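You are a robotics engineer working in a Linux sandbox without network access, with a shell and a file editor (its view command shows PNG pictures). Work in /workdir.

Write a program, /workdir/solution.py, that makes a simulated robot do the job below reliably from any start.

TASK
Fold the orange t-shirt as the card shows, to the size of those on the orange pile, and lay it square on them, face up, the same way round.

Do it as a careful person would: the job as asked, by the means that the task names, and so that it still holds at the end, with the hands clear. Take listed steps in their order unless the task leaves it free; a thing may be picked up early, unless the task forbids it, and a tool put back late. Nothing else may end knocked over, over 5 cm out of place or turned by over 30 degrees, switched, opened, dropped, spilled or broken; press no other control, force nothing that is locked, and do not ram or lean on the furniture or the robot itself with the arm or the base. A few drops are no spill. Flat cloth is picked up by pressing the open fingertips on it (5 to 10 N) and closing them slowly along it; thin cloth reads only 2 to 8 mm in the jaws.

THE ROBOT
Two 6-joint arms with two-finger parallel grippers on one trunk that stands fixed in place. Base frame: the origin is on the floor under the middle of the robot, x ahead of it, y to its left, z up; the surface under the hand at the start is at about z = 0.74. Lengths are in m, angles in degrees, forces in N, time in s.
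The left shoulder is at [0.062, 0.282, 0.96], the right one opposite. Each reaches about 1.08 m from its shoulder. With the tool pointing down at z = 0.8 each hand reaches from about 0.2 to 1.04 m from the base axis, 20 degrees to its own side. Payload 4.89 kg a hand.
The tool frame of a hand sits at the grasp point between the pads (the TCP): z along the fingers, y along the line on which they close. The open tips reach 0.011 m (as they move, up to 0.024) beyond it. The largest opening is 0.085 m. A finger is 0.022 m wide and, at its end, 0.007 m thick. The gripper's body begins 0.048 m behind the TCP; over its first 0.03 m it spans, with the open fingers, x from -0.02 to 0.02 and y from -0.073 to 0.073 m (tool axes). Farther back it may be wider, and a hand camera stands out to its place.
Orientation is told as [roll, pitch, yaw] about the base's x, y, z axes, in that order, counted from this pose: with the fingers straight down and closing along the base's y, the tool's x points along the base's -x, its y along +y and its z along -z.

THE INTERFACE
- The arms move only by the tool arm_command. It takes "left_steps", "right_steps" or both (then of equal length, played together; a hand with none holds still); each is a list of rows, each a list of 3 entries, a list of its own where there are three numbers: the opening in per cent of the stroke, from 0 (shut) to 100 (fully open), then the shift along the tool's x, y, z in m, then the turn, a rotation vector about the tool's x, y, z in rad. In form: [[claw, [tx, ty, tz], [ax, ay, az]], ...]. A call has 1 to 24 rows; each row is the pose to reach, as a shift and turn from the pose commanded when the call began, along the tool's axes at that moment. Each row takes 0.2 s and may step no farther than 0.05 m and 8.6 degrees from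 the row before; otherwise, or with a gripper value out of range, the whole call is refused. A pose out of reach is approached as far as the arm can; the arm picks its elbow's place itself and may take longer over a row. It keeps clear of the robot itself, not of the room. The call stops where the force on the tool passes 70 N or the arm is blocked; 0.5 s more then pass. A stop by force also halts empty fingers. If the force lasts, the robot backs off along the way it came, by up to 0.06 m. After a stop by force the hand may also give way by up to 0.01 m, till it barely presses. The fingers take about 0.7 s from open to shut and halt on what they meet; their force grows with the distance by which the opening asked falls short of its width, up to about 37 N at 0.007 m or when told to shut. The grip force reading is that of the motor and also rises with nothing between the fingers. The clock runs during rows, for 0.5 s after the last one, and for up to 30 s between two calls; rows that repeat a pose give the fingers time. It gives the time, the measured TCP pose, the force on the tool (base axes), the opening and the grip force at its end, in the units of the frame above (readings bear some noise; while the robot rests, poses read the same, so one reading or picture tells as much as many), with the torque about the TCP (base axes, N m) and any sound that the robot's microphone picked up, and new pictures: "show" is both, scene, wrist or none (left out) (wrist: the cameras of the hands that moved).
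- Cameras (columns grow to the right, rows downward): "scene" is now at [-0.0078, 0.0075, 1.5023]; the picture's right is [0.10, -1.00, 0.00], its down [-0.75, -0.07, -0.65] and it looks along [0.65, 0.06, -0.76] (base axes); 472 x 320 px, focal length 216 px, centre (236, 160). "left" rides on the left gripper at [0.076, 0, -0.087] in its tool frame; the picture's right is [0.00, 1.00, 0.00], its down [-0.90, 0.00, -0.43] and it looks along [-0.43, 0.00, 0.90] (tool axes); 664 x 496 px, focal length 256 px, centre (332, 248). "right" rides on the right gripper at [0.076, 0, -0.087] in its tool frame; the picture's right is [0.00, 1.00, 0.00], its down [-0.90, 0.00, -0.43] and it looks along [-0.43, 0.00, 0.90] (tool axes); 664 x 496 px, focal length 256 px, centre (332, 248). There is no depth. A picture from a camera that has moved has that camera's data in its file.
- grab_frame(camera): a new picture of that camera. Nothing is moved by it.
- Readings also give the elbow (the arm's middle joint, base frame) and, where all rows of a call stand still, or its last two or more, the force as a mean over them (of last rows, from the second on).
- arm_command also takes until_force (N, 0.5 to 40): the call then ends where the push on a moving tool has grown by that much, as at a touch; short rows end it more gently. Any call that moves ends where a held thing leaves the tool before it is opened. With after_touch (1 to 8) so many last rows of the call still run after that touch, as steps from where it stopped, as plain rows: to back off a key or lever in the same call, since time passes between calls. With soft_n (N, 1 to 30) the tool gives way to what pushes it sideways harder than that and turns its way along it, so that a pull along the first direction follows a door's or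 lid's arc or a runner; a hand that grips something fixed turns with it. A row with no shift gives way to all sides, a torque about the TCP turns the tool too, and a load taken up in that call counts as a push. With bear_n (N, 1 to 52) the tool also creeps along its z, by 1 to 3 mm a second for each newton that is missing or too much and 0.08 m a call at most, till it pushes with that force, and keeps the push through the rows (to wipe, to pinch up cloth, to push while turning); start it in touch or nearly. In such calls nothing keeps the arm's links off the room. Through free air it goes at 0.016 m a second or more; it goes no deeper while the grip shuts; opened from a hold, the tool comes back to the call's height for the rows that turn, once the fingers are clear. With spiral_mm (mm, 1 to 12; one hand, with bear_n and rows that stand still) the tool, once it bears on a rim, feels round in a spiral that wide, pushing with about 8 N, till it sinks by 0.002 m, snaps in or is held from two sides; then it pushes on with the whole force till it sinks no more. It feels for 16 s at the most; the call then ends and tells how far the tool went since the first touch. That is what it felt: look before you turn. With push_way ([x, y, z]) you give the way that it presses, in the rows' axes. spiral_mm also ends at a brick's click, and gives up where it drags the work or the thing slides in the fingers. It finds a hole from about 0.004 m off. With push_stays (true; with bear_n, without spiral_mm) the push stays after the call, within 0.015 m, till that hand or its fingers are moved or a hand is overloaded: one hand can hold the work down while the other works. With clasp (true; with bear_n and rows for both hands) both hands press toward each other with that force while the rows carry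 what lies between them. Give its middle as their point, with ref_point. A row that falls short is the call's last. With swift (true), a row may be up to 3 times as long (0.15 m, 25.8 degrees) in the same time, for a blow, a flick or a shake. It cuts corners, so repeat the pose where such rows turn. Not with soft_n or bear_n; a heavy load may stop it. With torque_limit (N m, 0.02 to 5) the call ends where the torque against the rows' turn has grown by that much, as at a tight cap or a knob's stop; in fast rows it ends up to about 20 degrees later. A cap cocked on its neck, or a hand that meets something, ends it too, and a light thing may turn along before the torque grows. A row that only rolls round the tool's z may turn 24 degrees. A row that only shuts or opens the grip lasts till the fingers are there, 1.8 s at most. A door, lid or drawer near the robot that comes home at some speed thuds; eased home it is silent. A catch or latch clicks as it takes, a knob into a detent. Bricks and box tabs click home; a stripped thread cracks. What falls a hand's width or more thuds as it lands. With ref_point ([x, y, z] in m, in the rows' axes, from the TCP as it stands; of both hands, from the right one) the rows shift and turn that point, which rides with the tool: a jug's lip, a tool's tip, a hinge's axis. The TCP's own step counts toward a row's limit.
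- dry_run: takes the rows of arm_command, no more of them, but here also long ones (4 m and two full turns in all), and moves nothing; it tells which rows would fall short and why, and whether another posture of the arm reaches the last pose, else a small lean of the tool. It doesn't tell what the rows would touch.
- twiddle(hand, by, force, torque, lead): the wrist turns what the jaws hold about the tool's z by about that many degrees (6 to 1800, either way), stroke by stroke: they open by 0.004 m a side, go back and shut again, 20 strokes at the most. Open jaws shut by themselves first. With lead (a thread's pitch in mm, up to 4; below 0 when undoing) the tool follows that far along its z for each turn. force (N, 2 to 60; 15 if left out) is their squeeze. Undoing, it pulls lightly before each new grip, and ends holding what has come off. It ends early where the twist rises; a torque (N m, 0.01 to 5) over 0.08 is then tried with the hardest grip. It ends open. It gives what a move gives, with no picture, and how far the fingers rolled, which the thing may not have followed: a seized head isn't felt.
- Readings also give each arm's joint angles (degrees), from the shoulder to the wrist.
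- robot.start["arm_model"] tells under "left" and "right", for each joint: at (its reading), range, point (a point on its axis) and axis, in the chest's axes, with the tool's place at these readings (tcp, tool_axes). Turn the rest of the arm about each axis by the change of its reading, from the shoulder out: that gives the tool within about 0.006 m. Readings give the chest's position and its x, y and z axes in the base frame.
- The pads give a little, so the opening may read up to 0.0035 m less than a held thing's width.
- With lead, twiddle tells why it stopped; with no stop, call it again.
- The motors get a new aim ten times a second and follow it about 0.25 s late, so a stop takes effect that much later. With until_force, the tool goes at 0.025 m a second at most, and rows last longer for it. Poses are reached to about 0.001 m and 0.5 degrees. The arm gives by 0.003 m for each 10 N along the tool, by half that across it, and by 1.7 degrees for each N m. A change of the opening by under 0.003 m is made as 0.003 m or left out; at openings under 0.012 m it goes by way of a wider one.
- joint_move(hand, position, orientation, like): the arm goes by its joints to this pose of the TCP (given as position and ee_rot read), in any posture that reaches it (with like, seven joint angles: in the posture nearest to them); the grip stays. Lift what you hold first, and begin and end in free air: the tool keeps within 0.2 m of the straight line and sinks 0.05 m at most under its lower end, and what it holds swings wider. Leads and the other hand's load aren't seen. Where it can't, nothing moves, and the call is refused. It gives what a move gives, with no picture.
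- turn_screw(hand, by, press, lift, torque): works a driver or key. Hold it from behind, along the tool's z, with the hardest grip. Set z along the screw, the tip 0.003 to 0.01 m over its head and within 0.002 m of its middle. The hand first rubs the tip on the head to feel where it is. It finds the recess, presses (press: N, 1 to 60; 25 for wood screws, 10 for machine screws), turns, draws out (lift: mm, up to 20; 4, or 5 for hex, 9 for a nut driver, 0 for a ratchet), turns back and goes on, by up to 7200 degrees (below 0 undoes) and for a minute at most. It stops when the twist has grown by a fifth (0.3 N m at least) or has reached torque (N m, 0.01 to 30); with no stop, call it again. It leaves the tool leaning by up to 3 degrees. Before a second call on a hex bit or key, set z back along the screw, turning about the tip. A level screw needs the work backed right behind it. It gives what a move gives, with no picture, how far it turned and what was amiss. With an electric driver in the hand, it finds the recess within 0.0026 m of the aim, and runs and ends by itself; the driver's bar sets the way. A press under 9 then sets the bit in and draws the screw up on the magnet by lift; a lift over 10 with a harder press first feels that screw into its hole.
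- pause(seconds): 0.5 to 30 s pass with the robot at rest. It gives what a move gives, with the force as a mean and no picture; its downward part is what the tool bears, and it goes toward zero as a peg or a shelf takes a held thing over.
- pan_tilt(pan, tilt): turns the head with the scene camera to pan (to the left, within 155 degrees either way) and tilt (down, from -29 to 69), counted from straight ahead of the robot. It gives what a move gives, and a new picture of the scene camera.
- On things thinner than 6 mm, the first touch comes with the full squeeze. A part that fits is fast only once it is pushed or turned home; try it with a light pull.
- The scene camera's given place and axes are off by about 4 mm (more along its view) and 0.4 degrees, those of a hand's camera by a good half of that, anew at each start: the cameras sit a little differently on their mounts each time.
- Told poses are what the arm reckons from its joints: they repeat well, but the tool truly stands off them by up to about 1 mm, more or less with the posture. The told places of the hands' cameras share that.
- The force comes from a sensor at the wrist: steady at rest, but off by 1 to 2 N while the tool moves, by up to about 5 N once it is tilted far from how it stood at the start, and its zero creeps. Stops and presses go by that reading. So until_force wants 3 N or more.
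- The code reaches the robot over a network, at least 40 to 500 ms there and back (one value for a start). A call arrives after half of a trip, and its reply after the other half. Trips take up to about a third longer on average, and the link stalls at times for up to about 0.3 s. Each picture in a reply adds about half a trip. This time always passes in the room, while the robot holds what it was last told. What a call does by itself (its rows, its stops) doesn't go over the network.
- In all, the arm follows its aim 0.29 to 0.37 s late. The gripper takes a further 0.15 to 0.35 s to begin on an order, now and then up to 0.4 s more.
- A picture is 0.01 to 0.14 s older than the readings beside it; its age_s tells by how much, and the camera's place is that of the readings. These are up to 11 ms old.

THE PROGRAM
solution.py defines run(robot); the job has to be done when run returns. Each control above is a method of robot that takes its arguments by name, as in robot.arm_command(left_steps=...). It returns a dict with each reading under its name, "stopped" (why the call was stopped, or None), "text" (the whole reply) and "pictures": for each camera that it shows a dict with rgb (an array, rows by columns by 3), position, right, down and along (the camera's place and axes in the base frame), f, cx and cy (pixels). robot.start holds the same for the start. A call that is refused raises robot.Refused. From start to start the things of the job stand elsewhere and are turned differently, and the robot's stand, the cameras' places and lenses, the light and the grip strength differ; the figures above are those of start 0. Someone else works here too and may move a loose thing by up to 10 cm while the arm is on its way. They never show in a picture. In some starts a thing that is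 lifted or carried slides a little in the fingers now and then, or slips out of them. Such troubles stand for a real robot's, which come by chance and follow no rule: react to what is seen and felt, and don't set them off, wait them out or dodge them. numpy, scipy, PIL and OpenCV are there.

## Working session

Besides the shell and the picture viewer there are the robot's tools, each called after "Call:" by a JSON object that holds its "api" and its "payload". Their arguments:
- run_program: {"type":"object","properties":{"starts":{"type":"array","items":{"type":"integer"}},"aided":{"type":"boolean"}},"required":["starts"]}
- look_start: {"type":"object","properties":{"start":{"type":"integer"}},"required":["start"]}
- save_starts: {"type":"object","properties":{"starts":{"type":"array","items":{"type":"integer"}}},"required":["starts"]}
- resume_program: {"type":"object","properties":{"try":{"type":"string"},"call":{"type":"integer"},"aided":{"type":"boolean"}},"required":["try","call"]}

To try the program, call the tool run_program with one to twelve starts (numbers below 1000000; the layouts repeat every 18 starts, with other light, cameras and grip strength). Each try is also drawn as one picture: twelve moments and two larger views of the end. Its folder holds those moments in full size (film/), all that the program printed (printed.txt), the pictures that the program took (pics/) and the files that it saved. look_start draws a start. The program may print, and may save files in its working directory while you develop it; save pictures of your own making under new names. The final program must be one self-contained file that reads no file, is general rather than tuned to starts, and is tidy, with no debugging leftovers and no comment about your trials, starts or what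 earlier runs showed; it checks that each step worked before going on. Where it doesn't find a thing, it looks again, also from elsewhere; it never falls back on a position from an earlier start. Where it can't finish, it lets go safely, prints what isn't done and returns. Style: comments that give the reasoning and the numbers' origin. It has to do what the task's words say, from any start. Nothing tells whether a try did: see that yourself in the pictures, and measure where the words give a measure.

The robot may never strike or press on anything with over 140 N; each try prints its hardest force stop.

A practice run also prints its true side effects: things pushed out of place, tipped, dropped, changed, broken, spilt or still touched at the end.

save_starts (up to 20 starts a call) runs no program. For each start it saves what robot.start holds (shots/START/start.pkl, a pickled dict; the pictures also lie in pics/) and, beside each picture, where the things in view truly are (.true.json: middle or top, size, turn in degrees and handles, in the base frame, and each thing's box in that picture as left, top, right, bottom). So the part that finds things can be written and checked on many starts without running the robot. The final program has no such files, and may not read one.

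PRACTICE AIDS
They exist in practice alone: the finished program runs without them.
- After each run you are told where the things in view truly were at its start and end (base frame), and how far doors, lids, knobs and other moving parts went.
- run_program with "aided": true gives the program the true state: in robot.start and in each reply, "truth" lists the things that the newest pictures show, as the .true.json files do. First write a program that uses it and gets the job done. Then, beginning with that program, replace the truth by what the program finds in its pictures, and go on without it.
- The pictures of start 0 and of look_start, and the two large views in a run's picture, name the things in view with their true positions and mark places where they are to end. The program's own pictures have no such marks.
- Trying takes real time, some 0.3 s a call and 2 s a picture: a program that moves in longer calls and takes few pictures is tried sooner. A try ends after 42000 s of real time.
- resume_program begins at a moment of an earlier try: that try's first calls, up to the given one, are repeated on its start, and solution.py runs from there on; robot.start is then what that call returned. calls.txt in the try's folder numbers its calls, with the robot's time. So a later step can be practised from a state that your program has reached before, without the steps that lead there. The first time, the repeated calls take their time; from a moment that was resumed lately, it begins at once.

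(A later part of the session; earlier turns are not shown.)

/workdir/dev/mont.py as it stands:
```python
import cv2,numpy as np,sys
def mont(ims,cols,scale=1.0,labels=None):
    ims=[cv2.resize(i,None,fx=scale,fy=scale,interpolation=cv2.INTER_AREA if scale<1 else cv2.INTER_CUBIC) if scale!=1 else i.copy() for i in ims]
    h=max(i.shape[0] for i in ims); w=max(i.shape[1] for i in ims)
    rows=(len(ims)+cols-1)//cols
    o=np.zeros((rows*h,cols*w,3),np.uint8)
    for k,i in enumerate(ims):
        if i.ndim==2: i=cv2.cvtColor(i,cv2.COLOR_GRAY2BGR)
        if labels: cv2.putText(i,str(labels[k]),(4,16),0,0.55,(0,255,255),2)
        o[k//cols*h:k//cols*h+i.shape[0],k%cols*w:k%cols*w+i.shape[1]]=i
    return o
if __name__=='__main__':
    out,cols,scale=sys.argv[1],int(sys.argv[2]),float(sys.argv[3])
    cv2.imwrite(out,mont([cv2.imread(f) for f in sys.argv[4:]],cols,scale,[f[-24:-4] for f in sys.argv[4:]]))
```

```bash
cd /workdir; ls; ls runs | tail -30; cat dev/sh2.py dev/zoom.py dev/m2.py dev/mock.py; ls runs/018_start0 runs/018_start0/pics; cat runs/018_start0/calls.txt | head -80
```

```text
dev
pics
runs
shots
solution.py
start0
016_start5
016_start6
016_start7
016_start8
016_start9
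017_start0
017_start1
017_start10
017_start11
017_start2
017_start3
017_start4
017_start5
017_start6
017_start7
017_start8
017_start9
018_start0
018_start1
018_start10
018_start11
018_start2
018_start3
018_start4
018_start5
018_start6
018_start7
018_start8
018_start9
019_start0
"""sh2.py run_glob picks [cols] [scale]: pictures of runs; overview pictures are rectified"""
import sys,glob,cv2,numpy as np
from viz import load,ortho
from mont import mont
ims=[];lab=[]
for R in sorted(glob.glob('/workdir/runs/%s'%sys.argv[1]),key=lambda s:(s.split('_start')[0],int(s.split('start')[-1]))):
    f=[x for x in sorted(glob.glob(R+'/pics/*.png')) if '/000_' not in x]
    sel=sys.argv[2]
    if sel.startswith('o'): f=[x for x in f if 'scene' not in x and load(x)['position'][2]>1.25]; sel=sel[1:]
    try: f=eval('f[%s]'%sel) if ':' in sel else [f[int(i)] for i in sel.split(',')]
    except IndexError: continue
    for x in f:
        p=load(x)
        if 'scene' in x: im=cv2.resize(p['rgb'][:,:,::-1],None,fx=1.4,fy=1.4,interpolation=cv2.INTER_CUBIC)
        elif p['position'][2]>1.25 and p['along'][2]<-0.8: im=ortho(p,x=(0.37,1.0),y=(-0.37,0.47),res=0.63/496,grid=len(sys.argv)>5)
        else: im=p['rgb'][::-1,::-1,::-1].copy()
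        ims.append(im); lab.append(R.split('/')[-1].replace('_start',':')+' '+x.split('/')[-1][:-4])
cv2.imwrite('/workdir/dev/out/a.png',mont(ims,int(sys.argv[3]) if len(sys.argv)>3 else 3,float(sys.argv[4]) if len(sys.argv)>4 else 0.75,lab))
print(len(ims))
"""zoom.py cols scale run:pic[:x0,x1,y0,y1] ..."""
import sys,glob,cv2,numpy as np
from viz import load,ortho
from mont import mont
ims=[];lab=[]
for a in sys.argv[3:]:
    r,s,n,*b=a.split(':'); f=glob.glob('/workdir/runs/%s_start%s/pics/%03d_*.png'%(r,s,int(n)))[0]
    b=eval(b[0]) if b else (0.40,1.0,-0.2,0.4)
    ims.append(ortho(load(f),z=0.745,x=b[:2],y=b[2:],res=0.001,grid=False)); lab.append(a[:12])
cv2.imwrite('/workdir/dev/out/a.png',mont(ims,int(sys.argv[1]),float(sys.argv[2]),lab))
from mock import *
import glob,sys
exec(''.join(open(f).read() for f in sorted(glob.glob('src/*.py'))+['harness.py',sys.argv[1]]))
import io,contextlib,builtins
T=np.array([PEAK,SEAM,SLEEVE_TIP,SLEEVE_LOW,ARMPIT,HEM]); T=np.vstack([T,T[::-1]*(1,-1),[[0.025,0]]])
def hook(name,after):
    old=getattr(Job,name)
    def new(self,*a,**k):
        m.report('  look') if 0 else None
        r=old(self,*a,**k); after(r,*a); m.report('  %d %s'%(i,name)); return r
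    setattr(Job,name,new)
def st(f,pts): m.f=f; m.pts=pts; m.shirt=f.at(*pts.T)
def cut(r,f,s,side):
    p=m.pts.copy(); p[p[:,1]*side>0.105,1]=0.105*side; st(m.f,p)
hook('face_down',lambda r,*a: st(r,T)); hook('spread',lambda r,*a: st(r,T)); hook('side_in',cut)
hook('square_up',lambda r,*a: st(r,m.pts)); hook('hem_to_top',lambda r,*a: st(m.f,np.array([[0,.105],[.24,.105],[.24,-.105],[0,-.105]])))
hook('to_edge',lambda r,*a: st(r,m.pts)); hook('turn_over',lambda r,*a: None)
_rep=Mock.report
def rep(s,tag):
    with contextlib.redirect_stdout(io.StringIO()) as o: _rep(s,tag)
    if o.getvalue().strip()!=tag.strip(): builtins.print(o.getvalue(),end='')
Mock.report=rep
P0=dict(P) if 'P' in globals() else None
for i in map(int,sys.argv[2:]):
    if P0: P.update(P0)
    m=Mock(i); run(m); m.report('  %d end'%i)
"""kinematic stand-in: checks rows, reach, joint limits, gaps; draws flat pictures"""
import numpy as np,cv2,json,pickle
from scipy.spatial.transform import Rotation as Rot
from ik2 import joints
from caps import caps,gap
from base import rot,DOWN
LIM=np.array([[-170,170],[-95,112],[2,164],[-66,273],[-170,170],[-175,175]])
EDGE={0:.495,1:.345,2:.345,4:.395,7:.295,9:.495,12:.445,14:.345,17:.495,3:.445,5:.395,6:.395,8:.445,10:.345,11:.445,13:.395,15:.395,16:.395}
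def things(i):
    T={}
    for c in ('scene','left','right'):
        for t in json.load(open('/workdir/dev/../shots/%d/pics/000_%s.true.json'%(i,c)))['things']:
            T[t['name']+('top' if t['name'].startswith('folded') and t['centre'][2]>0.76 else '')]=t
    return T
def rect(c,yaw,l,w):
    a=np.radians(yaw); u=np.array([np.cos(a),np.sin(a)]); v=np.array([-u[1],u[0]])
    return np.array([np.array(c[:2])+i*l/2*u+j*w/2*v for i,j in ((1,1),(-1,1),(-1,-1),(1,-1))])
CRUMPLE=np.load('/workdir/dev/crumple.npy')
class Mock:
    class Refused(Exception): pass
    def __init__(s,i,verbose=False):
        st=pickle.load(open('/workdir/shots/%d/start.pkl'%i,'rb')); s.T=things(i); s.verbose=verbose
        s.pose={h:(np.array(st[h+'_position']),rot(*st[h+'_ee_rot']),100) for h in ('left','right')}
        s.edge=s.T['teal lantern rib']['centre'][1]*0+EDGE[i]; s.t=0; s.n=0; s.worst={}
        t=s.T['orange t-shirt']; o=np.array(t['own_corners'])[:,:2]; o0=np.array([[0.534,0.212],[0.478,-0.074],[0.702,-0.138],[0.622,0.257]])
        M,_=cv2.estimateAffinePartial2D(o0.astype('f4'),o.astype('f4'),method=cv2.LMEDS); s.shirt=CRUMPLE@M[:,:2].T+M[:,2]; s.shirt_z=0.742
        p=s.T['folded orange t-shirttop']; s.pile=rect(p['centre'],p['yaw']+90,0.235,0.205)
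        s.start=s.read(); s.hook=None
    def read(s,**k):
        r=dict(time=s.t,stopped=None,text='',pictures={},**k)
        for h,(p,R,c) in s.pose.items():
            r[h+'_position']=p.round(4).tolist(); r[h+'_ee_rot']=Rot.from_matrix(R@DOWN).as_euler('xyz',degrees=True).round(2).tolist()
            r[h+'_wrist_force']=[0,0,0]; r[h+'_grip_width']=max(0.004,c*0.000853); r[h+'_finger_force']=0
        return r
    def note(s,key,val,txt):
        if key not in s.worst or val>s.worst[key][0]: s.worst[key]=(round(float(val),3),txt)
    def arm_command(s,left_steps=None,right_steps=None,**kw):
        S={h:r for h,r in (('left',left_steps),('right',right_steps)) if r}; s.n+=1
        n=len(next(iter(S.values()))); assert 1<=n<=24 and all(len(r)==n for r in S.values())
        base=dict(s.pose)
        for k in range(n):
            for h,rows in S.items():
                c,t,w=rows[k]; p0,R0,_=base[h]; assert 0<=c<=100
                p=p0+R0@t; R=R0@Rot.from_rotvec(w).as_matrix(); pp,RR,_=s.pose[h]
                rv=np.degrees(Rot.from_matrix(RR.T@R).as_rotvec())
                assert np.linalg.norm(p-pp)<=0.05 and (np.linalg.norm(rv)<=8.6 or np.linalg.norm(rv[:2])<1e-3 and abs(rv[2])<=24),(k,p-pp,rv)
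                s.pose[h]=(p,R,c); q,D=joints(h,p,R)
                s.note('D '+h,D,'call %d row %d'%(s.n,k))
                over=np.maximum(LIM[:,0]-q,q-LIM[:,1]); over[2]=q[2]-164; s.note('joint '+h,over.max(),'q%d call %d row %d'%(over.argmax()+1,s.n,k))
                s.note('sing '+h,abs(q[4]-90),'call %d'%s.n)
            C={h:caps(h,*s.pose[h][:2])[0] for h in s.pose}
            g=gap(C['left'],C['right']); s.note('-gap',-g[0],'%s call %d row %d'%(g[1],s.n,k))
            for h in S:
                for name,(a,b,r) in C[h].items():
                    if name=='fing': continue
                    P=a+(b-a)*np.linspace(0,1,6)[:,None]
                    d=np.hypot(np.maximum(0.43-P[:,0],0),np.maximum(P[:,2]-0.74,0)).min()-r
                    s.note('-table',-d,'%s %s call %d row %d'%(h,name,s.n,k))
        if 'bear_n' in kw:
            for h in S:
                p,R,c=s.pose[h]; s.pose[h]=(p+0.003*R[:,2],R,c)
        s.t+=0.2*n+0.5
        if s.hook: s.hook(s)
        return s.read()
    def pause(s,seconds): s.t+=seconds; s.n+=1; return s.read()
    def dry_run(s,**k): s.n+=1; return dict(text='every row is in reach')
    def grab_frame(s,camera):
        s.n+=1
        if camera=='scene': return dict(pictures={})
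        p,R,c=s.pose[camera]
        pic=dict(position=p+R@(0.076,0,-0.087),right=R[:,1],down=R@(-0.903,0,-0.43),along=R@(-0.43,0,0.903),f=256.,cx=332.,cy=248.)
        u,v=np.meshgrid(np.arange(664)+.5,np.arange(496)+.5)
        ray=pic['along']+((u-332)/256)[...,None]*pic['right']+((v-248)/256)[...,None]*pic['down']
        img=np.zeros((496,664,3),np.uint8)+np.uint8((95,88,80))
        def paint(poly,z,col):
            P=pic['position'][:2]+ray[...,:2]*((z-pic['position'][2])/np.minimum(ray[...,2],-1e-3))[...,None]
            m=np.zeros((1200,2400),np.uint8); cv2.fillPoly(m,[np.int32(np.c_[poly[:,1]+1.2,poly[:,0]]*1000*8)],255,8,3)
            k=cv2.remap(m,np.float32((P[...,1]+1.2)*1000),np.float32(P[...,0]*1000),cv2.INTER_LINEAR)>127; img[k]=col
        paint(rect((0.711,s.edge+0.4),0,0.562,0.8),0.74,(95,135,105)); paint(rect((0.711,s.edge-0.52),0,0.562,1.04),0.74,(215,208,200))
        paint(s.pile,0.778,(200,105,45)); paint(s.shirt,s.shirt_z,(200,105,45))
        pic['rgb']=img
        return dict(pictures={camera:pic},text='')
    def report(s,tag=''):
        print(tag,' | '.join('%s %s %s'%(k,*v) for k,v in sorted(s.worst.items()) if not(k.startswith('sing') and v[0]<55 or k.startswith('joint') and v[0]<-8 or k.startswith('D') and v[0]<0.80 or k=='-gap' and v[0]<-0.07 or k=='-table' and v[0]<-0.025))); s.worst={}
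runs/018_start0:
calls.txt
film
film.png
log.txt
pics
printed.txt
solution.py

runs/018_start0/pics:
000_left.json
000_left.png
000_right.json
000_right.png
000_scene.json
000_scene.png
002_left.json
002_left.png
003_right.json
003_right.png
014_left.json
014_left.png
027_left.json
027_left.png
038_left.json
038_left.png
048_left.json
048_left.png
056_left.json
056_left.png
067_left.json
067_left.png
074_left.json
074_left.png
075_right.json
075_right.png
1 2.5 s arm_command
2 2.6 s grab_frame
3 2.8 s grab_frame
4 6.0 s arm_command
5 9.3 s arm_command
6 13.9 s arm_command
7 18.4 s arm_command
8 20.0 s arm_command
9 21.6 s arm_command
10 24.5 s arm_command
11 24.6 s grab_frame
12 28.1 s arm_command
13 30.4 s arm_command
14 35.5 s arm_command
15 41.1 s arm_command
16 42.0 s arm_command
17 43.5 s arm_command
18 44.6 s arm_command
19 48.4 s arm_command
20 48.4 s grab_frame
21 53.8 s arm_command
22 59.7 s arm_command
23 63.8 s arm_command
24 66.2 s arm_command
25 67.8 s arm_command
26 72.3 s arm_command
27 72.4 s grab_frame
28 77.7 s arm_command
29 83.7 s arm_command
30 87.8 s arm_command
31 89.3 s arm_command
32 90.8 s arm_command
33 94.2 s arm_command
34 94.2 s grab_frame
35 97.9 s arm_command
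36 98.8 s arm_command
37 102.0 s arm_command
38 103.1 s arm_command
39 106.2 s arm_command
40 106.3 s grab_frame
41 110.0 s arm_command
42 112.3 s arm_command
43 117.8 s arm_command
44 119.0 s arm_command
45 120.5 s arm_command
46 122.0 s arm_command
47 125.6 s arm_command
48 125.6 s grab_frame
49 129.3 s arm_command
50 130.2 s arm_command
51 132.2 s arm_command
52 133.3 s arm_command
53 136.8 s arm_command
54 136.9 s grab_frame
55 137.1 s grab_frame
56 141.6 s arm_command
```

View /workdir/start0/pics/000_scene.png

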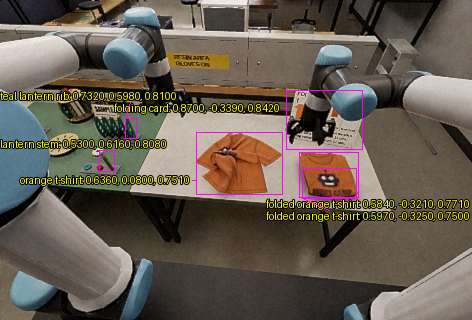

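```bash
cd /workdir/dev; python sh2.py '018_start[06]' o1: 4 0.7; cat ../runs/018_start0/log.txt | cut -c1-260
```

```text
14
#1 t2.5 real 3 n9  | l [0.6595, 0.1297, 1.2097] [0.0, -2.9, 0.1] F[-0.6, -0.1, 0.3] w0.0853 g0 | r [0.6597, -0.3997, 1.1001] [0.1, 0.0, 0.1] F[-0.1, 0.3, -0.4] w0.0853 g0
   truth {'centre': [0.636, 0.08, 0.751], 'corners': [[0.609, 0.257, 0.742], [0.478, -0.074, 0.742], [0.691, -0.143, 0.742], [0.825, 0.123, 0.749]], 'top_z': 0.792, 'own_corners': [[0.534, 0.212, 0.742], [0.478, -0.074, 0.742], [0.702, -0.138, 0.741], [0.622, 
   truth {'centre': [0.636, 0.08, 0.751], 'corners': [[0.609, 0.257, 0.742], [0.478, -0.074, 0.742], [0.691, -0.143, 0.742], [0.825, 0.123, 0.749]], 'top_z': 0.792, 'own_corners': [[0.534, 0.212, 0.742], [0.478, -0.074, 0.742], [0.702, -0.138, 0.741], [0.622, 
#4 t6.0 real 12 n12  | l [0.6953, 0.2061, 0.771] [-0.1, 0.2, 61.4] F[0.1, -0.1, 0.4] w0.0360 g0 | r [0.7489, -0.0612, 0.7711] [-0.1, -0.2, -37.7] F[-0.2, -0.9, 0.2] w0.0356 g0
#5 t9.3 real 116 n2 {'bear_n': 7} | l [0.6956, 0.2062, 0.7668] [-0.4, 0.1, 61.3] F[1.3, -0.1, 5.8] w0.0041 g37 | r [0.7497, -0.0609, 0.7667] [0.3, 0.2, -37.7] F[-1.3, -0.1, 8.0] w0.0032 g36
#6 t13.9 real 222 n19  | l [0.8979, 0.2578, 1.1956] [-28.6, -61.0, 32.3] F[-2.2, -1.7, 2.2] w0.0036 g37 | r [0.8981, -0.0933, 1.1964] [28.7, -61.2, -32.1] F[-0.6, -2.8, -2.5] w0.0032 g37
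#7 t18.4 real 308 n19  | l [0.4928, 0.258, 0.8006] [-13.3, -40.2, 19.9] F[-0.9, -0.9, 1.8] w0.0036 g37 | r [0.4928, -0.0937, 0.7999] [12.9, -40.3, -19.7] F[0.4, -1.3, -1.2] w0.0032 g37
#8 t20.0 real 333 n1  | l [0.4928, 0.258, 0.8006] [-13.3, -40.2, 19.9] F[-1.1, -0.6, 2.1] w0.0336 g0 | r [0.4928, -0.0936, 0.7999] [12.9, -40.3, -19.7] F[0.1, -1.5, -0.7] w0.0344 g0
#9 t21.6 real 337 n3  | l [0.4968, 0.2578, 0.8932] [-6.9, -24.0, 16.4] F[-1.0, -0.5, 1.2] w0.0336 g0 | r [0.4964, -0.0934, 0.893] [7.0, -24.3, -16.4] F[-0.4, -1.3, -1.9] w0.0344 g0
#10 t24.5 real 341 n11  | l [0.6594, 0.13, 1.2083] [-0.2, -3.0, -0.1] F[-0.4, 0.4, 0.0] w0.0853 g0 | r [0.6595, -0.4007, 1.0983] [0.1, 0.0, 0.1] F[-0.4, 0.2, -0.5] w0.0853 g0
   truth {'centre': [0.629, 0.084, 0.746], 'corners': [[0.876, 0.259, 0.742], [0.482, 0.263, 0.755], [0.5, -0.115, 0.761], [0.87, -0.089, 0.746]], 'top_z': 0.783, 'own_corners': [[0.876, 0.259, 0.742], [0.86, -0.093, 0.742], [0.556, -0.122, 0.75], [0.562, 0.27
#12 t28.1 real 350 n13  | l [0.8659, 0.2442, 0.7693] [-0.1, -0.1, -1.3] F[0.5, 0.0, 0.3] w0.0356 g0 | r [0.8585, -0.0823, 0.7694] [0.1, 0.0, -1.4] F[0.9, -0.1, 0.1] w0.0360 g0
#13 t30.4 real 391 n2 {'bear_n': 7} | l [0.8657, 0.2433, 0.7667] [-0.2, -0.2, -1.3] F[-1.0, -2.8, 5.7] w0.0028 g36 | r [0.8586, -0.0818, 0.7671] [0.3, -0.1, -1.4] F[-0.9, 1.5, 7.5] w0.0024 g37
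#14 t35.5 real 484 n22  | l [0.361, 0.1479, 1.2658] [0.1, -29.8, 20.9] F[-0.3, -1.6, -0.1] w0.0028 g36 | r [0.4733, -0.1453, 1.2645] [0.0, -29.8, 21.0] F[-0.1, -0.8, -2.2] w0.0024 g36
#15 t41.1 real 568 n24  | l [0.8149, 0.3225, 0.7863] [0.1, 0.1, 21.0] F[-0.3, -0.8, 0.4] w0.0028 g37 | r [0.9218, 0.0274, 0.7883] [0.1, -16.0, 21.0] F[-0.9, -0.5, -0.6] w0.0024 g37
#16 t42.0 real 577 n1  | l [0.8388, 0.331, 0.7749] [0.1, 0.1, 20.9] F[0.8, -1.3, 0.4] w0.0028 g37 | r [0.9431, 0.0352, 0.7779] [0.1, -21.9, 21.0] F[-0.8, -0.4, -1.1] w0.0024 g37
#17 t43.5 real 589 n1  | l [0.8387, 0.3312, 0.775] [0.1, 0.0, 20.9] F[0.4, -0.9, 0.0] w0.0336 g0 | r [0.9429, 0.0352, 0.7772] [0.1, -21.9, 21.0] F[-0.1, -1.6, -1.3] w0.0344 g0
#18 t44.6 real 594 n2  | l [0.8385, 0.3312, 0.8251] [0.1, 0.0, 21.0] F[-0.2, 0.0, -0.1] w0.0336 g0 | r [0.9427, 0.0351, 0.8267] [0.1, -21.9, 21.0] F[0.1, -1.3, -1.1] w0.0344 g0
#19 t48.4 real 598 n15  | l [0.6597, 0.1299, 1.209] [0.2, -2.9, 0.0] F[0.4, 0.1, 0.2] w0.0853 g0 | r [0.6594, -0.3998, 1.0979] [-0.1, -0.1, 0.1] F[-0.6, 0.3, 0.2] w0.0853 g0
   truth {'centre': [0.666, 0.098, 0.744], 'corners': [[0.843, 0.346, 0.745], [0.45, 0.279, 0.742], [0.605, -0.161, 0.742], [0.96, 0.032, 0.747]], 'top_z': 0.766, 'own_corners': [[0.843, 0.346, 0.745], [0.96, 0.032, 0.747], [0.583, -0.115, 0.76], [0.449, 0.267
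#21 t53.8 real 614 n19  | l [0.9288, 0.0308, 0.7711] [-0.1, 12.0, 130.5] F[-0.5, -0.1, 0.9] w0.0356 g0 | r [0.6212, -0.1417, 0.769] [-0.2, 0.1, 110.6] F[0.9, -0.3, 1.3] w0.0351 g0
#22 t59.7 real 712 n2 {'bear_n': 7} | l [0.9301, 0.0296, 0.7683] [-0.3, 12.1, 130.4] F[-2.2, 0.3, 7.1] w0.0032 g6 | r [0.6224, -0.1413, 0.7688] [-0.2, 0.1, 110.6] F[0.1, -0.3, 6.4] w0.0069 g7
#23 t63.8 real 782 n12  | l [0.889, 0.1385, 0.788] [15.8, 37.1, 136.1] F[-2.4, -0.2, 2.0] w0.0028 g4 | r [0.5474, 0.0548, 0.8055] [-0.2, 40.1, 110.9] F[0.4, -2.3, 0.8] w0.0064 g6
#24 t66.2 real 831 n1  | l [0.8889, 0.1402, 0.7879] [15.8, 37.1, 136.1] F[-1.5, 0.3, 1.6] w0.0336 g0 | r [0.5474, 0.0547, 0.8055] [-0.2, 40.1, 110.9] F[-0.8, -2.2, 0.8] w0.0344 g0
#25 t67.8 real 848 n4  | l [0.8816, 0.1589, 0.8577] [15.8, 37.1, 136.1] F[-1.3, -0.3, 2.0] w0.0336 g0 | r [0.5396, 0.0733, 0.8756] [-0.2, 40.0, 110.9] F[-1.0, -2.0, 0.9] w0.0344 g0
#26 t72.3 real 855 n19  | l [0.6598, 0.1299, 1.2082] [0.0, -3.1, 0.1] F[0.1, 0.2, 0.0] w0.0853 g0 | r [0.6592, -0.3999, 1.0986] [0.0, 0.0, -0.1] F[0.1, 0.0, 0.0] w0.0853 g0
   truth {'centre': [0.66, 0.125, 0.746], 'corners': [[0.843, 0.346, 0.742], [0.453, 0.28, 0.742], [0.474, -0.047, 0.742], [0.93, 0.083, 0.752]], 'top_z': 0.778, 'own_corners': [[0.843, 0.346, 0.742], [0.92, 0.127, 0.76], [0.539, 0.054, 0.763], [0.451, 0.268, 
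#28 t77.7 real 875 n19  | l [0.8224, 0.3278, 0.7694] [0.0, 0.0, -70.1] F[-0.1, 0.6, 0.3] w0.0351 g0 | r [0.4835, 0.2768, 0.7688] [0.0, -0.2, -70.1] F[-0.6, 0.1, 0.6] w0.0351 g0
#29 t83.7 real 981 n2 {'bear_n': 7} | l [0.8228, 0.3272, 0.7672] [0.3, -0.1, -70.1] F[-0.4, 0.3, 6.2] w0.0032 g34 | r [0.4843, 0.2778, 0.7669] [0.1, 0.2, -70.1] F[1.2, -1.3, 7.2] w0.0056 g3
#30 t87.8 real 1042 n17  | l [0.8588, 0.2059, 0.7891] [16.2, 40.0, -70.2] F[-0.4, -1.6, -0.7] w0.0032 g34 | r [0.569, 0.0393, 0.8161] [-0.2, 39.9, -70.6] F[1.5, 2.6, -0.8] w0.0032 g37
#31 t89.3 real 1062 n1  | l [0.8587, 0.2059, 0.7891] [16.2, 40.0, -70.2] F[0.8, -1.1, -1.3] w0.0344 g0 | r [0.569, 0.0394, 0.8161] [-0.2, 39.9, -70.6] F[0.8, 2.3, -0.9] w0.0344 g0
#32 t90.8 real 1078 n4  | l [0.866, 0.1872, 0.8587] [16.2, 39.9, -70.2] F[1.0, -1.3, -1.3] w0.0344 g0 | r [0.5761, 0.0202, 0.8857] [-0.2, 39.9, -70.6] F[0.9, 1.0, -0.8] w0.0344 g0
#33 t94.2 real 1081 n13  | l [0.6598, 0.1298, 1.2078] [0.0, -3.0, 0.0] F[-0.5, 0.5, 0.3] w0.0853 g0 | r [0.659, -0.4001, 1.0988] [-0.1, -0.1, 0.2] F[-0.6, -0.1, 0.2] w0.0853 g0
   truth {'centre': [0.675, 0.099, 0.75], 'corners': [[0.885, 0.256, 0.75], [0.447, 0.105, 0.75], [0.475, -0.034, 0.742], [0.929, 0.083, 0.753]], 'top_z': 0.793, 'own_corners': [[0.867, 0.249, 0.762], [0.921, 0.127, 0.761], [0.539, 0.064, 0.757], [0.538, 0.059
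strip [0.4558 0.0281] 17.610261917114258 0.48599114813124533 0.185012419004297
#35 t97.9 real 1099 n14  | l [0.7963, 0.1784, 0.777] [0.1, 0.1, 17.6] F[0.7, 0.0, 0.3] w0.0252 g0 | r [0.5723, 0.0233, 0.7781] [0.1, -0.2, 17.5] F[-0.1, 0.1, 2.5] w0.0252 g0
#36 t98.8 real 1114 n1 {'bear_n': 4} | l [0.7962, 0.178, 0.7749] [0.1, 0.1, 17.6] F[0.1, 0.0, 0.5] w0.0252 g0 | r [0.5723, 0.0231, 0.7777] [0.1, -0.2, 17.5] F[-0.1, -0.4, 2.5] w0.0252 g0
#37 t102.0 real 1163 n12 {'bear_n': 4} | l [0.8147, 0.041, 0.7693] [0.3, -0.2, 0.1] F[-0.4, 1.7, 4.5] w0.0252 g1 | r [0.5549, -0.0397, 0.7681] [0.1, -0.2, 0.0] F[-0.4, 1.5, 4.4] w0.0252 g0
#38 t103.1 real 1176 n2  | l [0.8144, 0.0398, 0.8174] [0.1, -0.1, 0.1] F[-0.2, 0.2, -1.0] w0.0252 g0 | r [0.5543, -0.0403, 0.8158] [-0.1, -0.1, 0.0] F[0.0, -0.8, -0.3] w0.0252 g0
#39 t106.2 real 1181 n12  | l [0.6596, 0.1302, 1.2101] [0.1, -3.1, 0.1] F[-0.3, 0.8, -0.1] w0.0853 g0 | r [0.6594, -0.4003, 1.0993] [0.1, -0.2, 0.1] F[-0.3, 0.7, 0.1] w0.0853 g0
   truth {'centre': [0.682, 0.026, 0.75], 'corners': [[0.922, 0.114, 0.749], [0.468, 0.106, 0.747], [0.452, -0.036, 0.742], [0.918, -0.064, 0.752]], 'top_z': 0.794, 'own_corners': [[0.895, 0.111, 0.76], [0.923, -0.019, 0.761], [0.543, 0.037, 0.756], [0.535, 0.
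strip [0.4526 0.0227] 0.2806735038757324 0.48406294559678764 0.17933539192728326
#41 t110.0 real 1190 n14  | l [0.9118, 0.1076, 0.7719] [0.1, -10.2, -89.5] F[-0.5, 0.7, 0.5] w0.0351 g0 | r [0.912, -0.0572, 0.771] [-0.1, -9.9, 90.2] F[0.5, 0.0, 0.3] w0.0356 g0
#42 t112.3 real 1221 n2 {'bear_n': 7} | l [0.912, 0.1064, 0.7693] [0.2, -10.3, -89.6] F[-1.3, 0.7, 6.8] w0.0024 g38 | r [0.9124, -0.0561, 0.7685] [-0.4, -9.9, 90.2] F[-1.2, -1.2, 6.8] w0.0028 g37
#43 t117.8 real 1330 n24  | l [0.5057, 0.1048, 0.8463] [23.2, -9.0, -93.4] F[-0.7, 0.3, 1.5] w0.0020 g36 | r [0.5071, -0.0596, 0.8447] [-23.2, -9.1, 94.2] F[-0.1, -1.6, -1.2] w0.0028 g37
#44 t119.0 real 1362 n2  | l [0.4811, 0.1049, 0.8103] [25.4, -9.0, -93.8] F[-1.3, 0.2, 1.5] w0.0020 g36 | r [0.4815, -0.0592, 0.8084] [-25.4, -9.1, 94.5] F[0.2, -1.2, -0.9] w0.0028 g36
#45 t120.5 real 1408 n1  | l [0.481, 0.105, 0.8102] [25.4, -8.9, -93.8] F[-1.5, 0.7, 1.3] w0.0340 g0 | r [0.4815, -0.0592, 0.8083] [-25.3, -9.1, 94.5] F[0.0, -1.5, -0.6] w0.0336 g0
#46 t122.0 real 1446 n4  | l [0.4605, 0.1047, 0.8801] [25.4, -8.9, -93.8] F[-1.2, 0.3, 1.2] w0.0340 g0 | r [0.4615, -0.0595, 0.8779] [-25.3, -9.1, 94.5] F[-0.6, -1.2, -1.2] w0.0336 g0
#47 t125.6 real 1453 n14  | l [0.659, 0.1294, 1.2086] [-0.2, -2.9, 0.1] F[-0.7, 0.8, 0.2] w0.0853 g0 | r [0.6598, -0.3998, 1.0969] [0.2, 0.1, 0.2] F[-0.6, 0.0, 0.1] w0.0853 g0
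   truth {'centre': [0.581, 0.025, 0.756], 'corners': [[0.691, 0.106, 0.749], [0.466, 0.11, 0.744], [0.471, -0.063, 0.773], [0.687, -0.064, 0.752]], 'top_z': 0.788, 'own_corners': [[0.472, 0.096, 0.749], [0.458, -0.027, 0.748], [0.538, 0.036, 0.756], [0.528, 0
pack [0.4513 0.024 ] -0.33660125732421875 0.24321074722736835 0.18341816396554128
#49 t129.3 real 1474 n14  | l [0.6014, 0.1006, 0.778] [0.1, 0.0, -90.4] F[0.5, -0.2, 1.0] w0.0252 g0 | r [0.6007, -0.0548, 0.7762] [-0.2, -0.1, 89.9] F[0.3, 0.0, 1.4] w0.0252 g0
#50 t130.2 real 1492 n1 {'bear_n': 4} | l [0.6012, 0.1004, 0.7772] [0.1, 0.0, -90.3] F[0.2, 0.2, 1.0] w0.0252 g0 | r [0.6004, -0.0549, 0.7753] [-0.2, -0.1, 89.8] F[0.0, 0.5, 1.2] w0.0252 g0
#51 t132.2 real 1531 n6 {'bear_n': 4} | l [0.5269, 0.0694, 0.7745] [0.2, 0.0, -89.9] F[0.4, 0.3, 1.9] w0.0252 g0 | r [0.5273, -0.0859, 0.7724] [-0.4, -0.2, 89.8] F[0.6, 0.1, 2.3] w0.0252 g0
#52 t133.3 real 1550 n2  | l [0.5275, 0.0698, 0.8241] [-0.1, 0.0, -89.9] F[-0.6, 0.1, 0.1] w0.0252 g0 | r [0.5277, -0.086, 0.8213] [-0.3, -0.1, 89.8] F[-0.4, -0.6, -0.3] w0.0252 g0
#53 t136.8 real 1559 n14  | l [0.6594, 0.1301, 1.2091] [0.1, -3.0, 0.0] F[-0.6, 0.2, -0.5] w0.0848 g0 | r [0.6592, -0.4001, 1.0992] [0.1, 0.2, 0.1] F[0.2, -0.1, -0.1] w0.0853 g0
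   truth {'centre': [0.51, -0.004, 0.754], 'corners': [[0.4, 0.083, 0.756], [0.396, -0.092, 0.763], [0.615, -0.094, 0.751], [0.619, 0.076, 0.75]], 'top_z': 0.785, 'own_corners': [[0.406, 0.067, 0.737], [0.39, -0.054, 0.736], [0.468, 0.007, 0.756], [0.457, -0.0
pack [0.3791 0.0029] -3.048004150390625 0.1996874086887288 0.18177520792022728
   truth {'centre': [0.51, -0.004, 0.754], 'corners': [[0.4, 0.083, 0.756], [0.396, -0.092, 0.763], [0.615, -0.094, 0.751], [0.619, 0.076, 0.75]], 'top_z': 0.785, 'own_corners': [[0.406, 0.067, 0.737], [0.39, -0.054, 0.736], [0.468, 0.007, 0.756], [0.457, -0.0
#56 t141.6 real 1567 n21  | l [0.3681, 0.086, 0.7891] [-49.8, 13.2, 71.7] F[-2.1, -0.4, 3.0] w0.0848 g0 | r [0.359, -0.079, 0.7855] [-49.4, -11.9, 100.6] F[-0.6, -1.8, -0.9] w0.0853 g0
      >> None ["left hand out of reach, approached as far as the arm can: row 18 (row 18: the arm would meet the robot's body; short by 0.004 m and 0.0 degrees)"]
Traceback (most recent call last):
  File "solution.py", line 669, in run
    try: job.do()
         ~~~~~~^^
  File "solution.py", line 607, in do
    self.turn_over(pack, length)
    ~~~~~~~~~~~~~~^^^^^^^^^^^^^^
  File "solution.py", line 551, in turn_over
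    arms.go({hand: [grasping(hand, 0.03, 0.90, 100), grasping(hand, 0.04, 0.80, 100), grasping(hand, 0.04, 0.742, 100),
    ~~~~~~~^^^^^^^^^^^^^^^^^^^^^^^^^^^^^^^^^^^^^^^^^^^^^^^^^^^^^^^^^^^^^^^^^^^^^^^^^^^^^^^^^^^^^^^^^^^^^^^^^^^^^^^^^^^^
  File "solution.py", line 327, in go
    raise Trouble("a hand was stopped on its way or could not reach")
<run_path>.Trouble: a hand was stopped on its way or could not reach
```

View /workdir/dev/out/a.png

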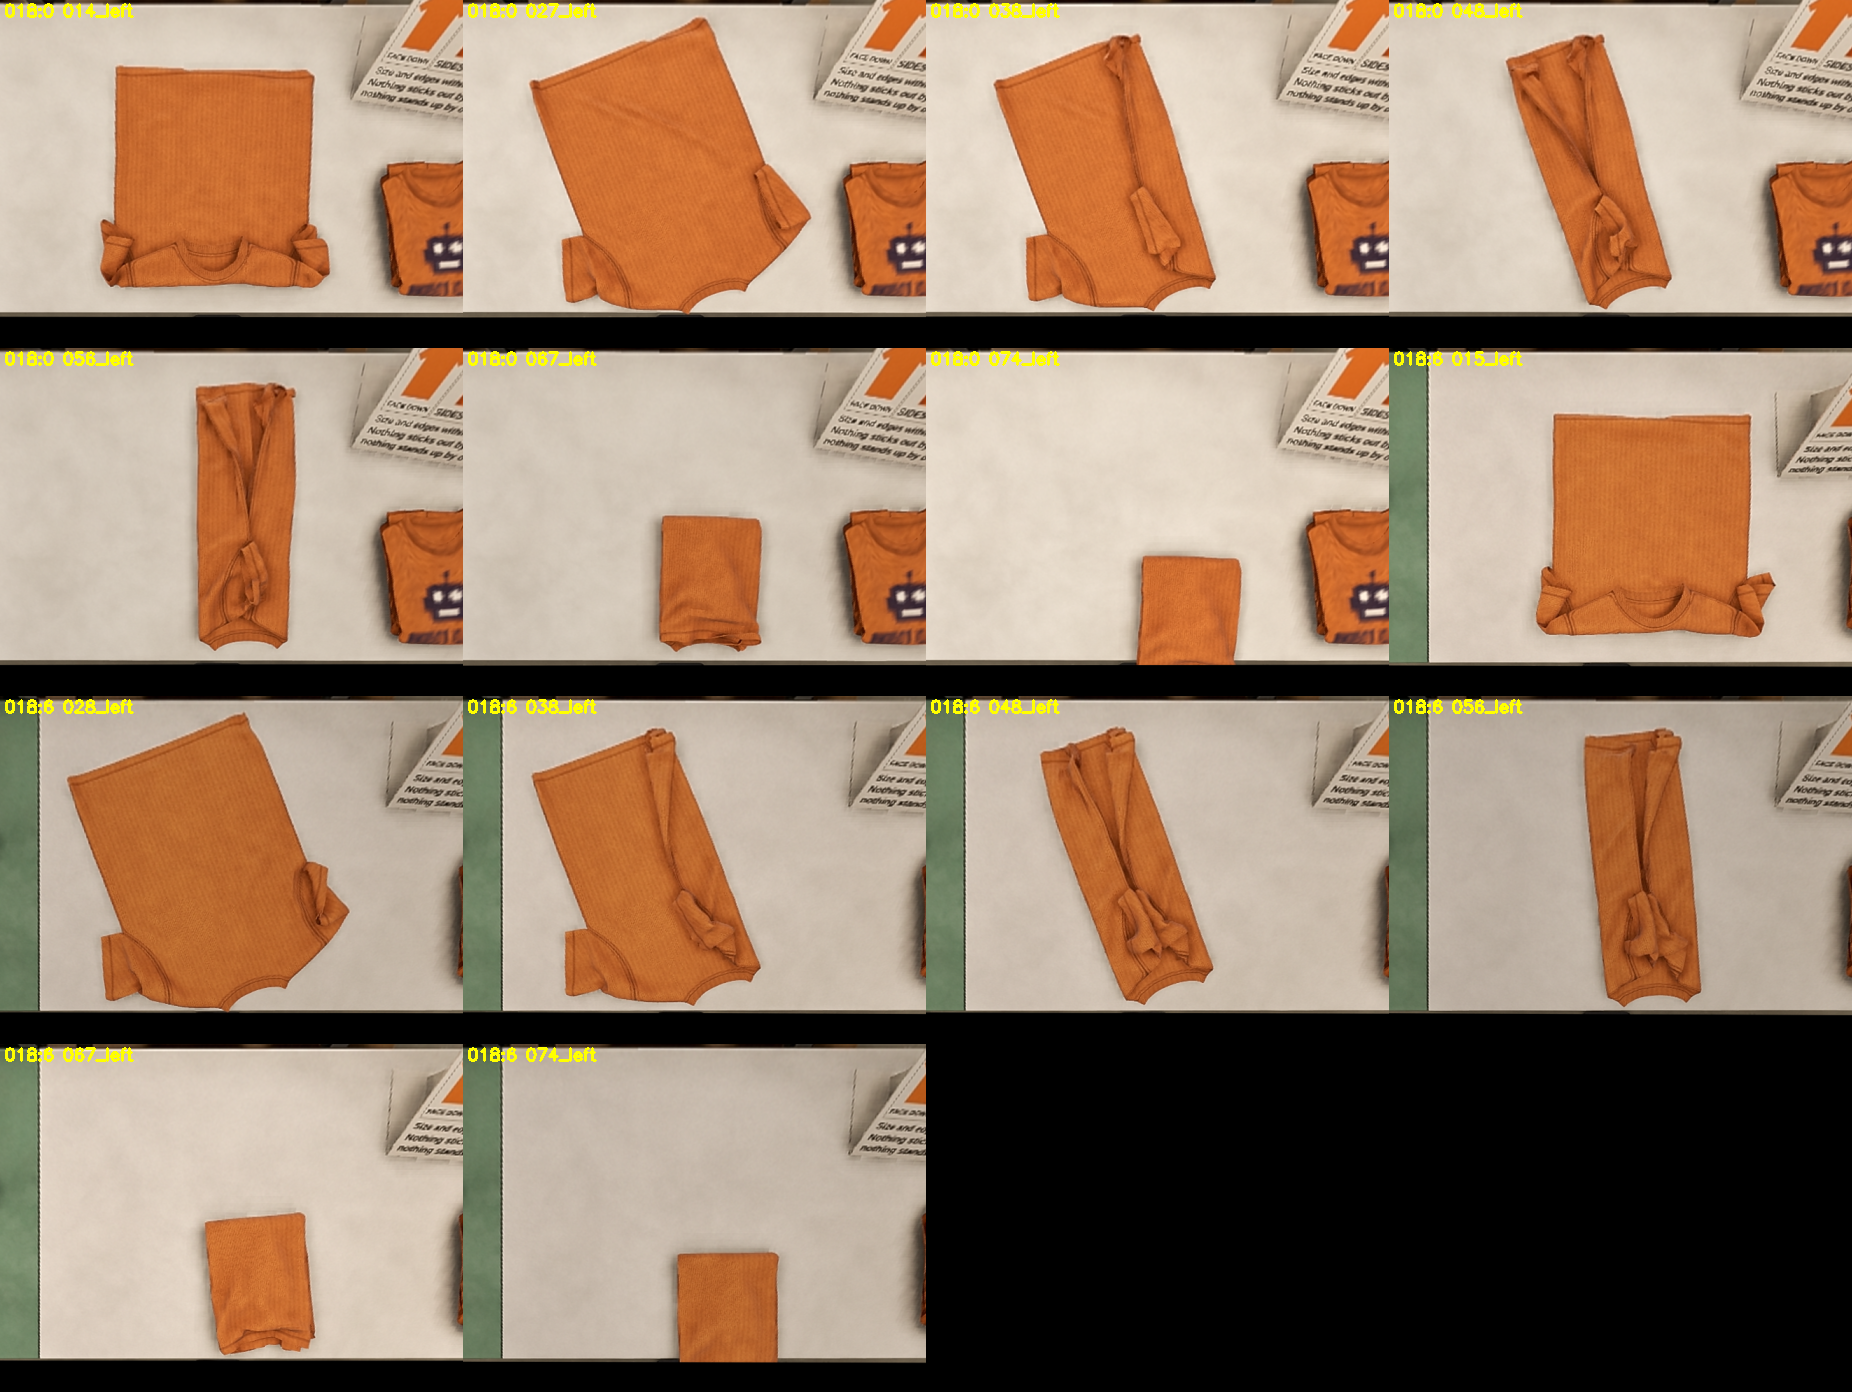

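```bash
cd /workdir/dev; ls ../runs | sed 's/_start.*//' | uniq -c; for r in 015 016 017; do f=$(ls -d ../runs/${r}_start* | head -1); echo == $r; sed -n '/^V=/,/^def run/p' $f/solution.py | head -30; done; python sh2.py '018_start*' o2:3 4 0.7
```

```text
      1 002
      1 003
      1 004
      1 005
      1 006
      1 007
      1 008
      1 009
      1 010
      1 011
      9 012
      2 013
      2 014
     12 015
     12 016
     12 017
     12 018
      1 019
== 015
V={0:(.10,'sweep',.004,45),1:(.10,'sweep',.006,45),2:(.10,'sweep',.003,45),3:(.10,'press',3,25),4:(.11,'sweep',.004,45),5:(.11,'press',3,25),
   6:(.09,'sweep',.004,45),7:(.10,'blade',.004,0),8:(.10,'press',2,25),9:(.11,'sweep',.006,45),10:(.08,'sweep',.004,45),11:(.10,'sweep',.004,20)}
def run(robot):
== 016
V={0:(.07,.010,.04,.004),1:(.07,.006,.05,.003),2:(.08,.012,.04,.004),3:(.07,.010,.07,.003),4:(.08,.012,.08,.004),5:(.08,.016,.06,.003),
   6:(.10,.016,.06,.004),7:(.10,.022,.06,.003),8:(.13,.02,.06,.004),9:(.16,.025,.06,.003),10:(.23,.02,.04,.004),11:(.23,.04,.06,.003)}
def sweep(job,g,path,z,lean=15):
    arms=job.arms; goals={}
    for h in HANDS:
        pts=[g.at(a,SIDE[h]*c) for a,c in path]
        way=unit(pts[-1]-pts[0])
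        R=about(np.cross(Z,flat(way)),lean)@closing_along(way,g.angle-45*SIDE[h])
        goals[h]=[(tips_at(pts[0],R,0.05),R,0)]+[(tips_at(p,R,z),) for p in pts]
    arms.go({h:v[:2]+[()] for h,v in goals.items()})
    ok=arms.move({h:v[2:] for h,v in goals.items()},step=0.012)
    arms.move({h:[arms.raised(h,0.04)] for h in HANDS},step=0.02)
def run(robot):
== 017
V={0:(.13,{}),1:(.16,{}),2:(.23,{}),3:(.13,dict(across=0.12)),4:(.16,dict(across=0.12)),5:(.23,dict(across=0.12)),
   6:(.16,dict(start=-0.09,top=0.48,pitch=20)),7:(.23,dict(start=-0.09,top=0.48,pitch=20)),8:(.16,dict(step=0.045)),9:(.23,dict(top=0.44)),10:(.16,dict(across=0.16,slack=0.008)),11:(.19,dict(across=0.14,slack=0.02))}
def run(robot):
5
```

View /workdir/dev/out/a.png

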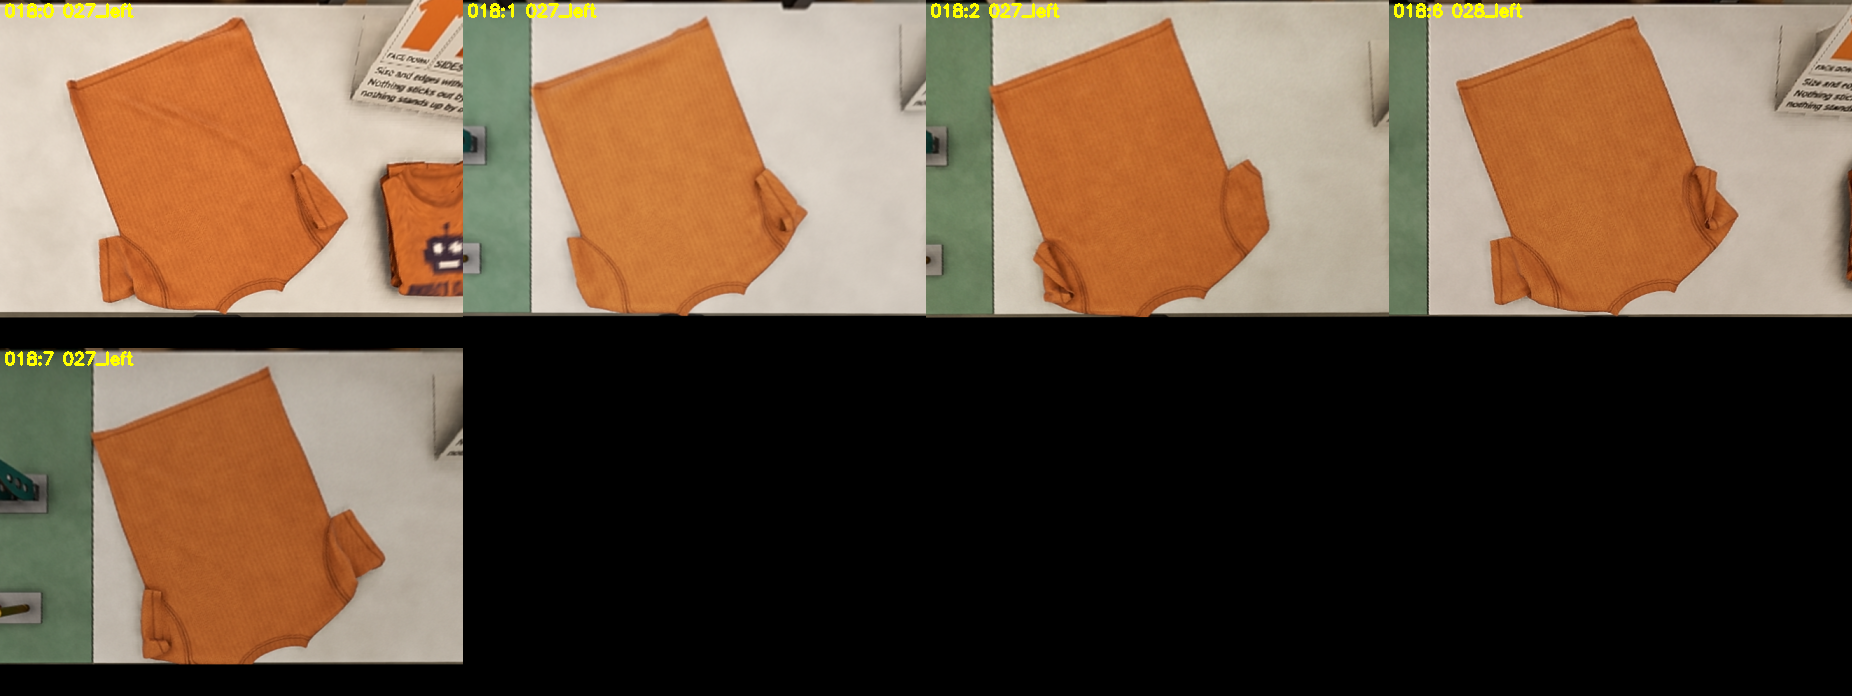

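```bash
cd /workdir/dev; python sh2.py '016_start*' o1:2 4 0.6; cp out/a.png out/b.png; python sh2.py '017_start*' o2:3 4 0.6
```

```text
12
10
```

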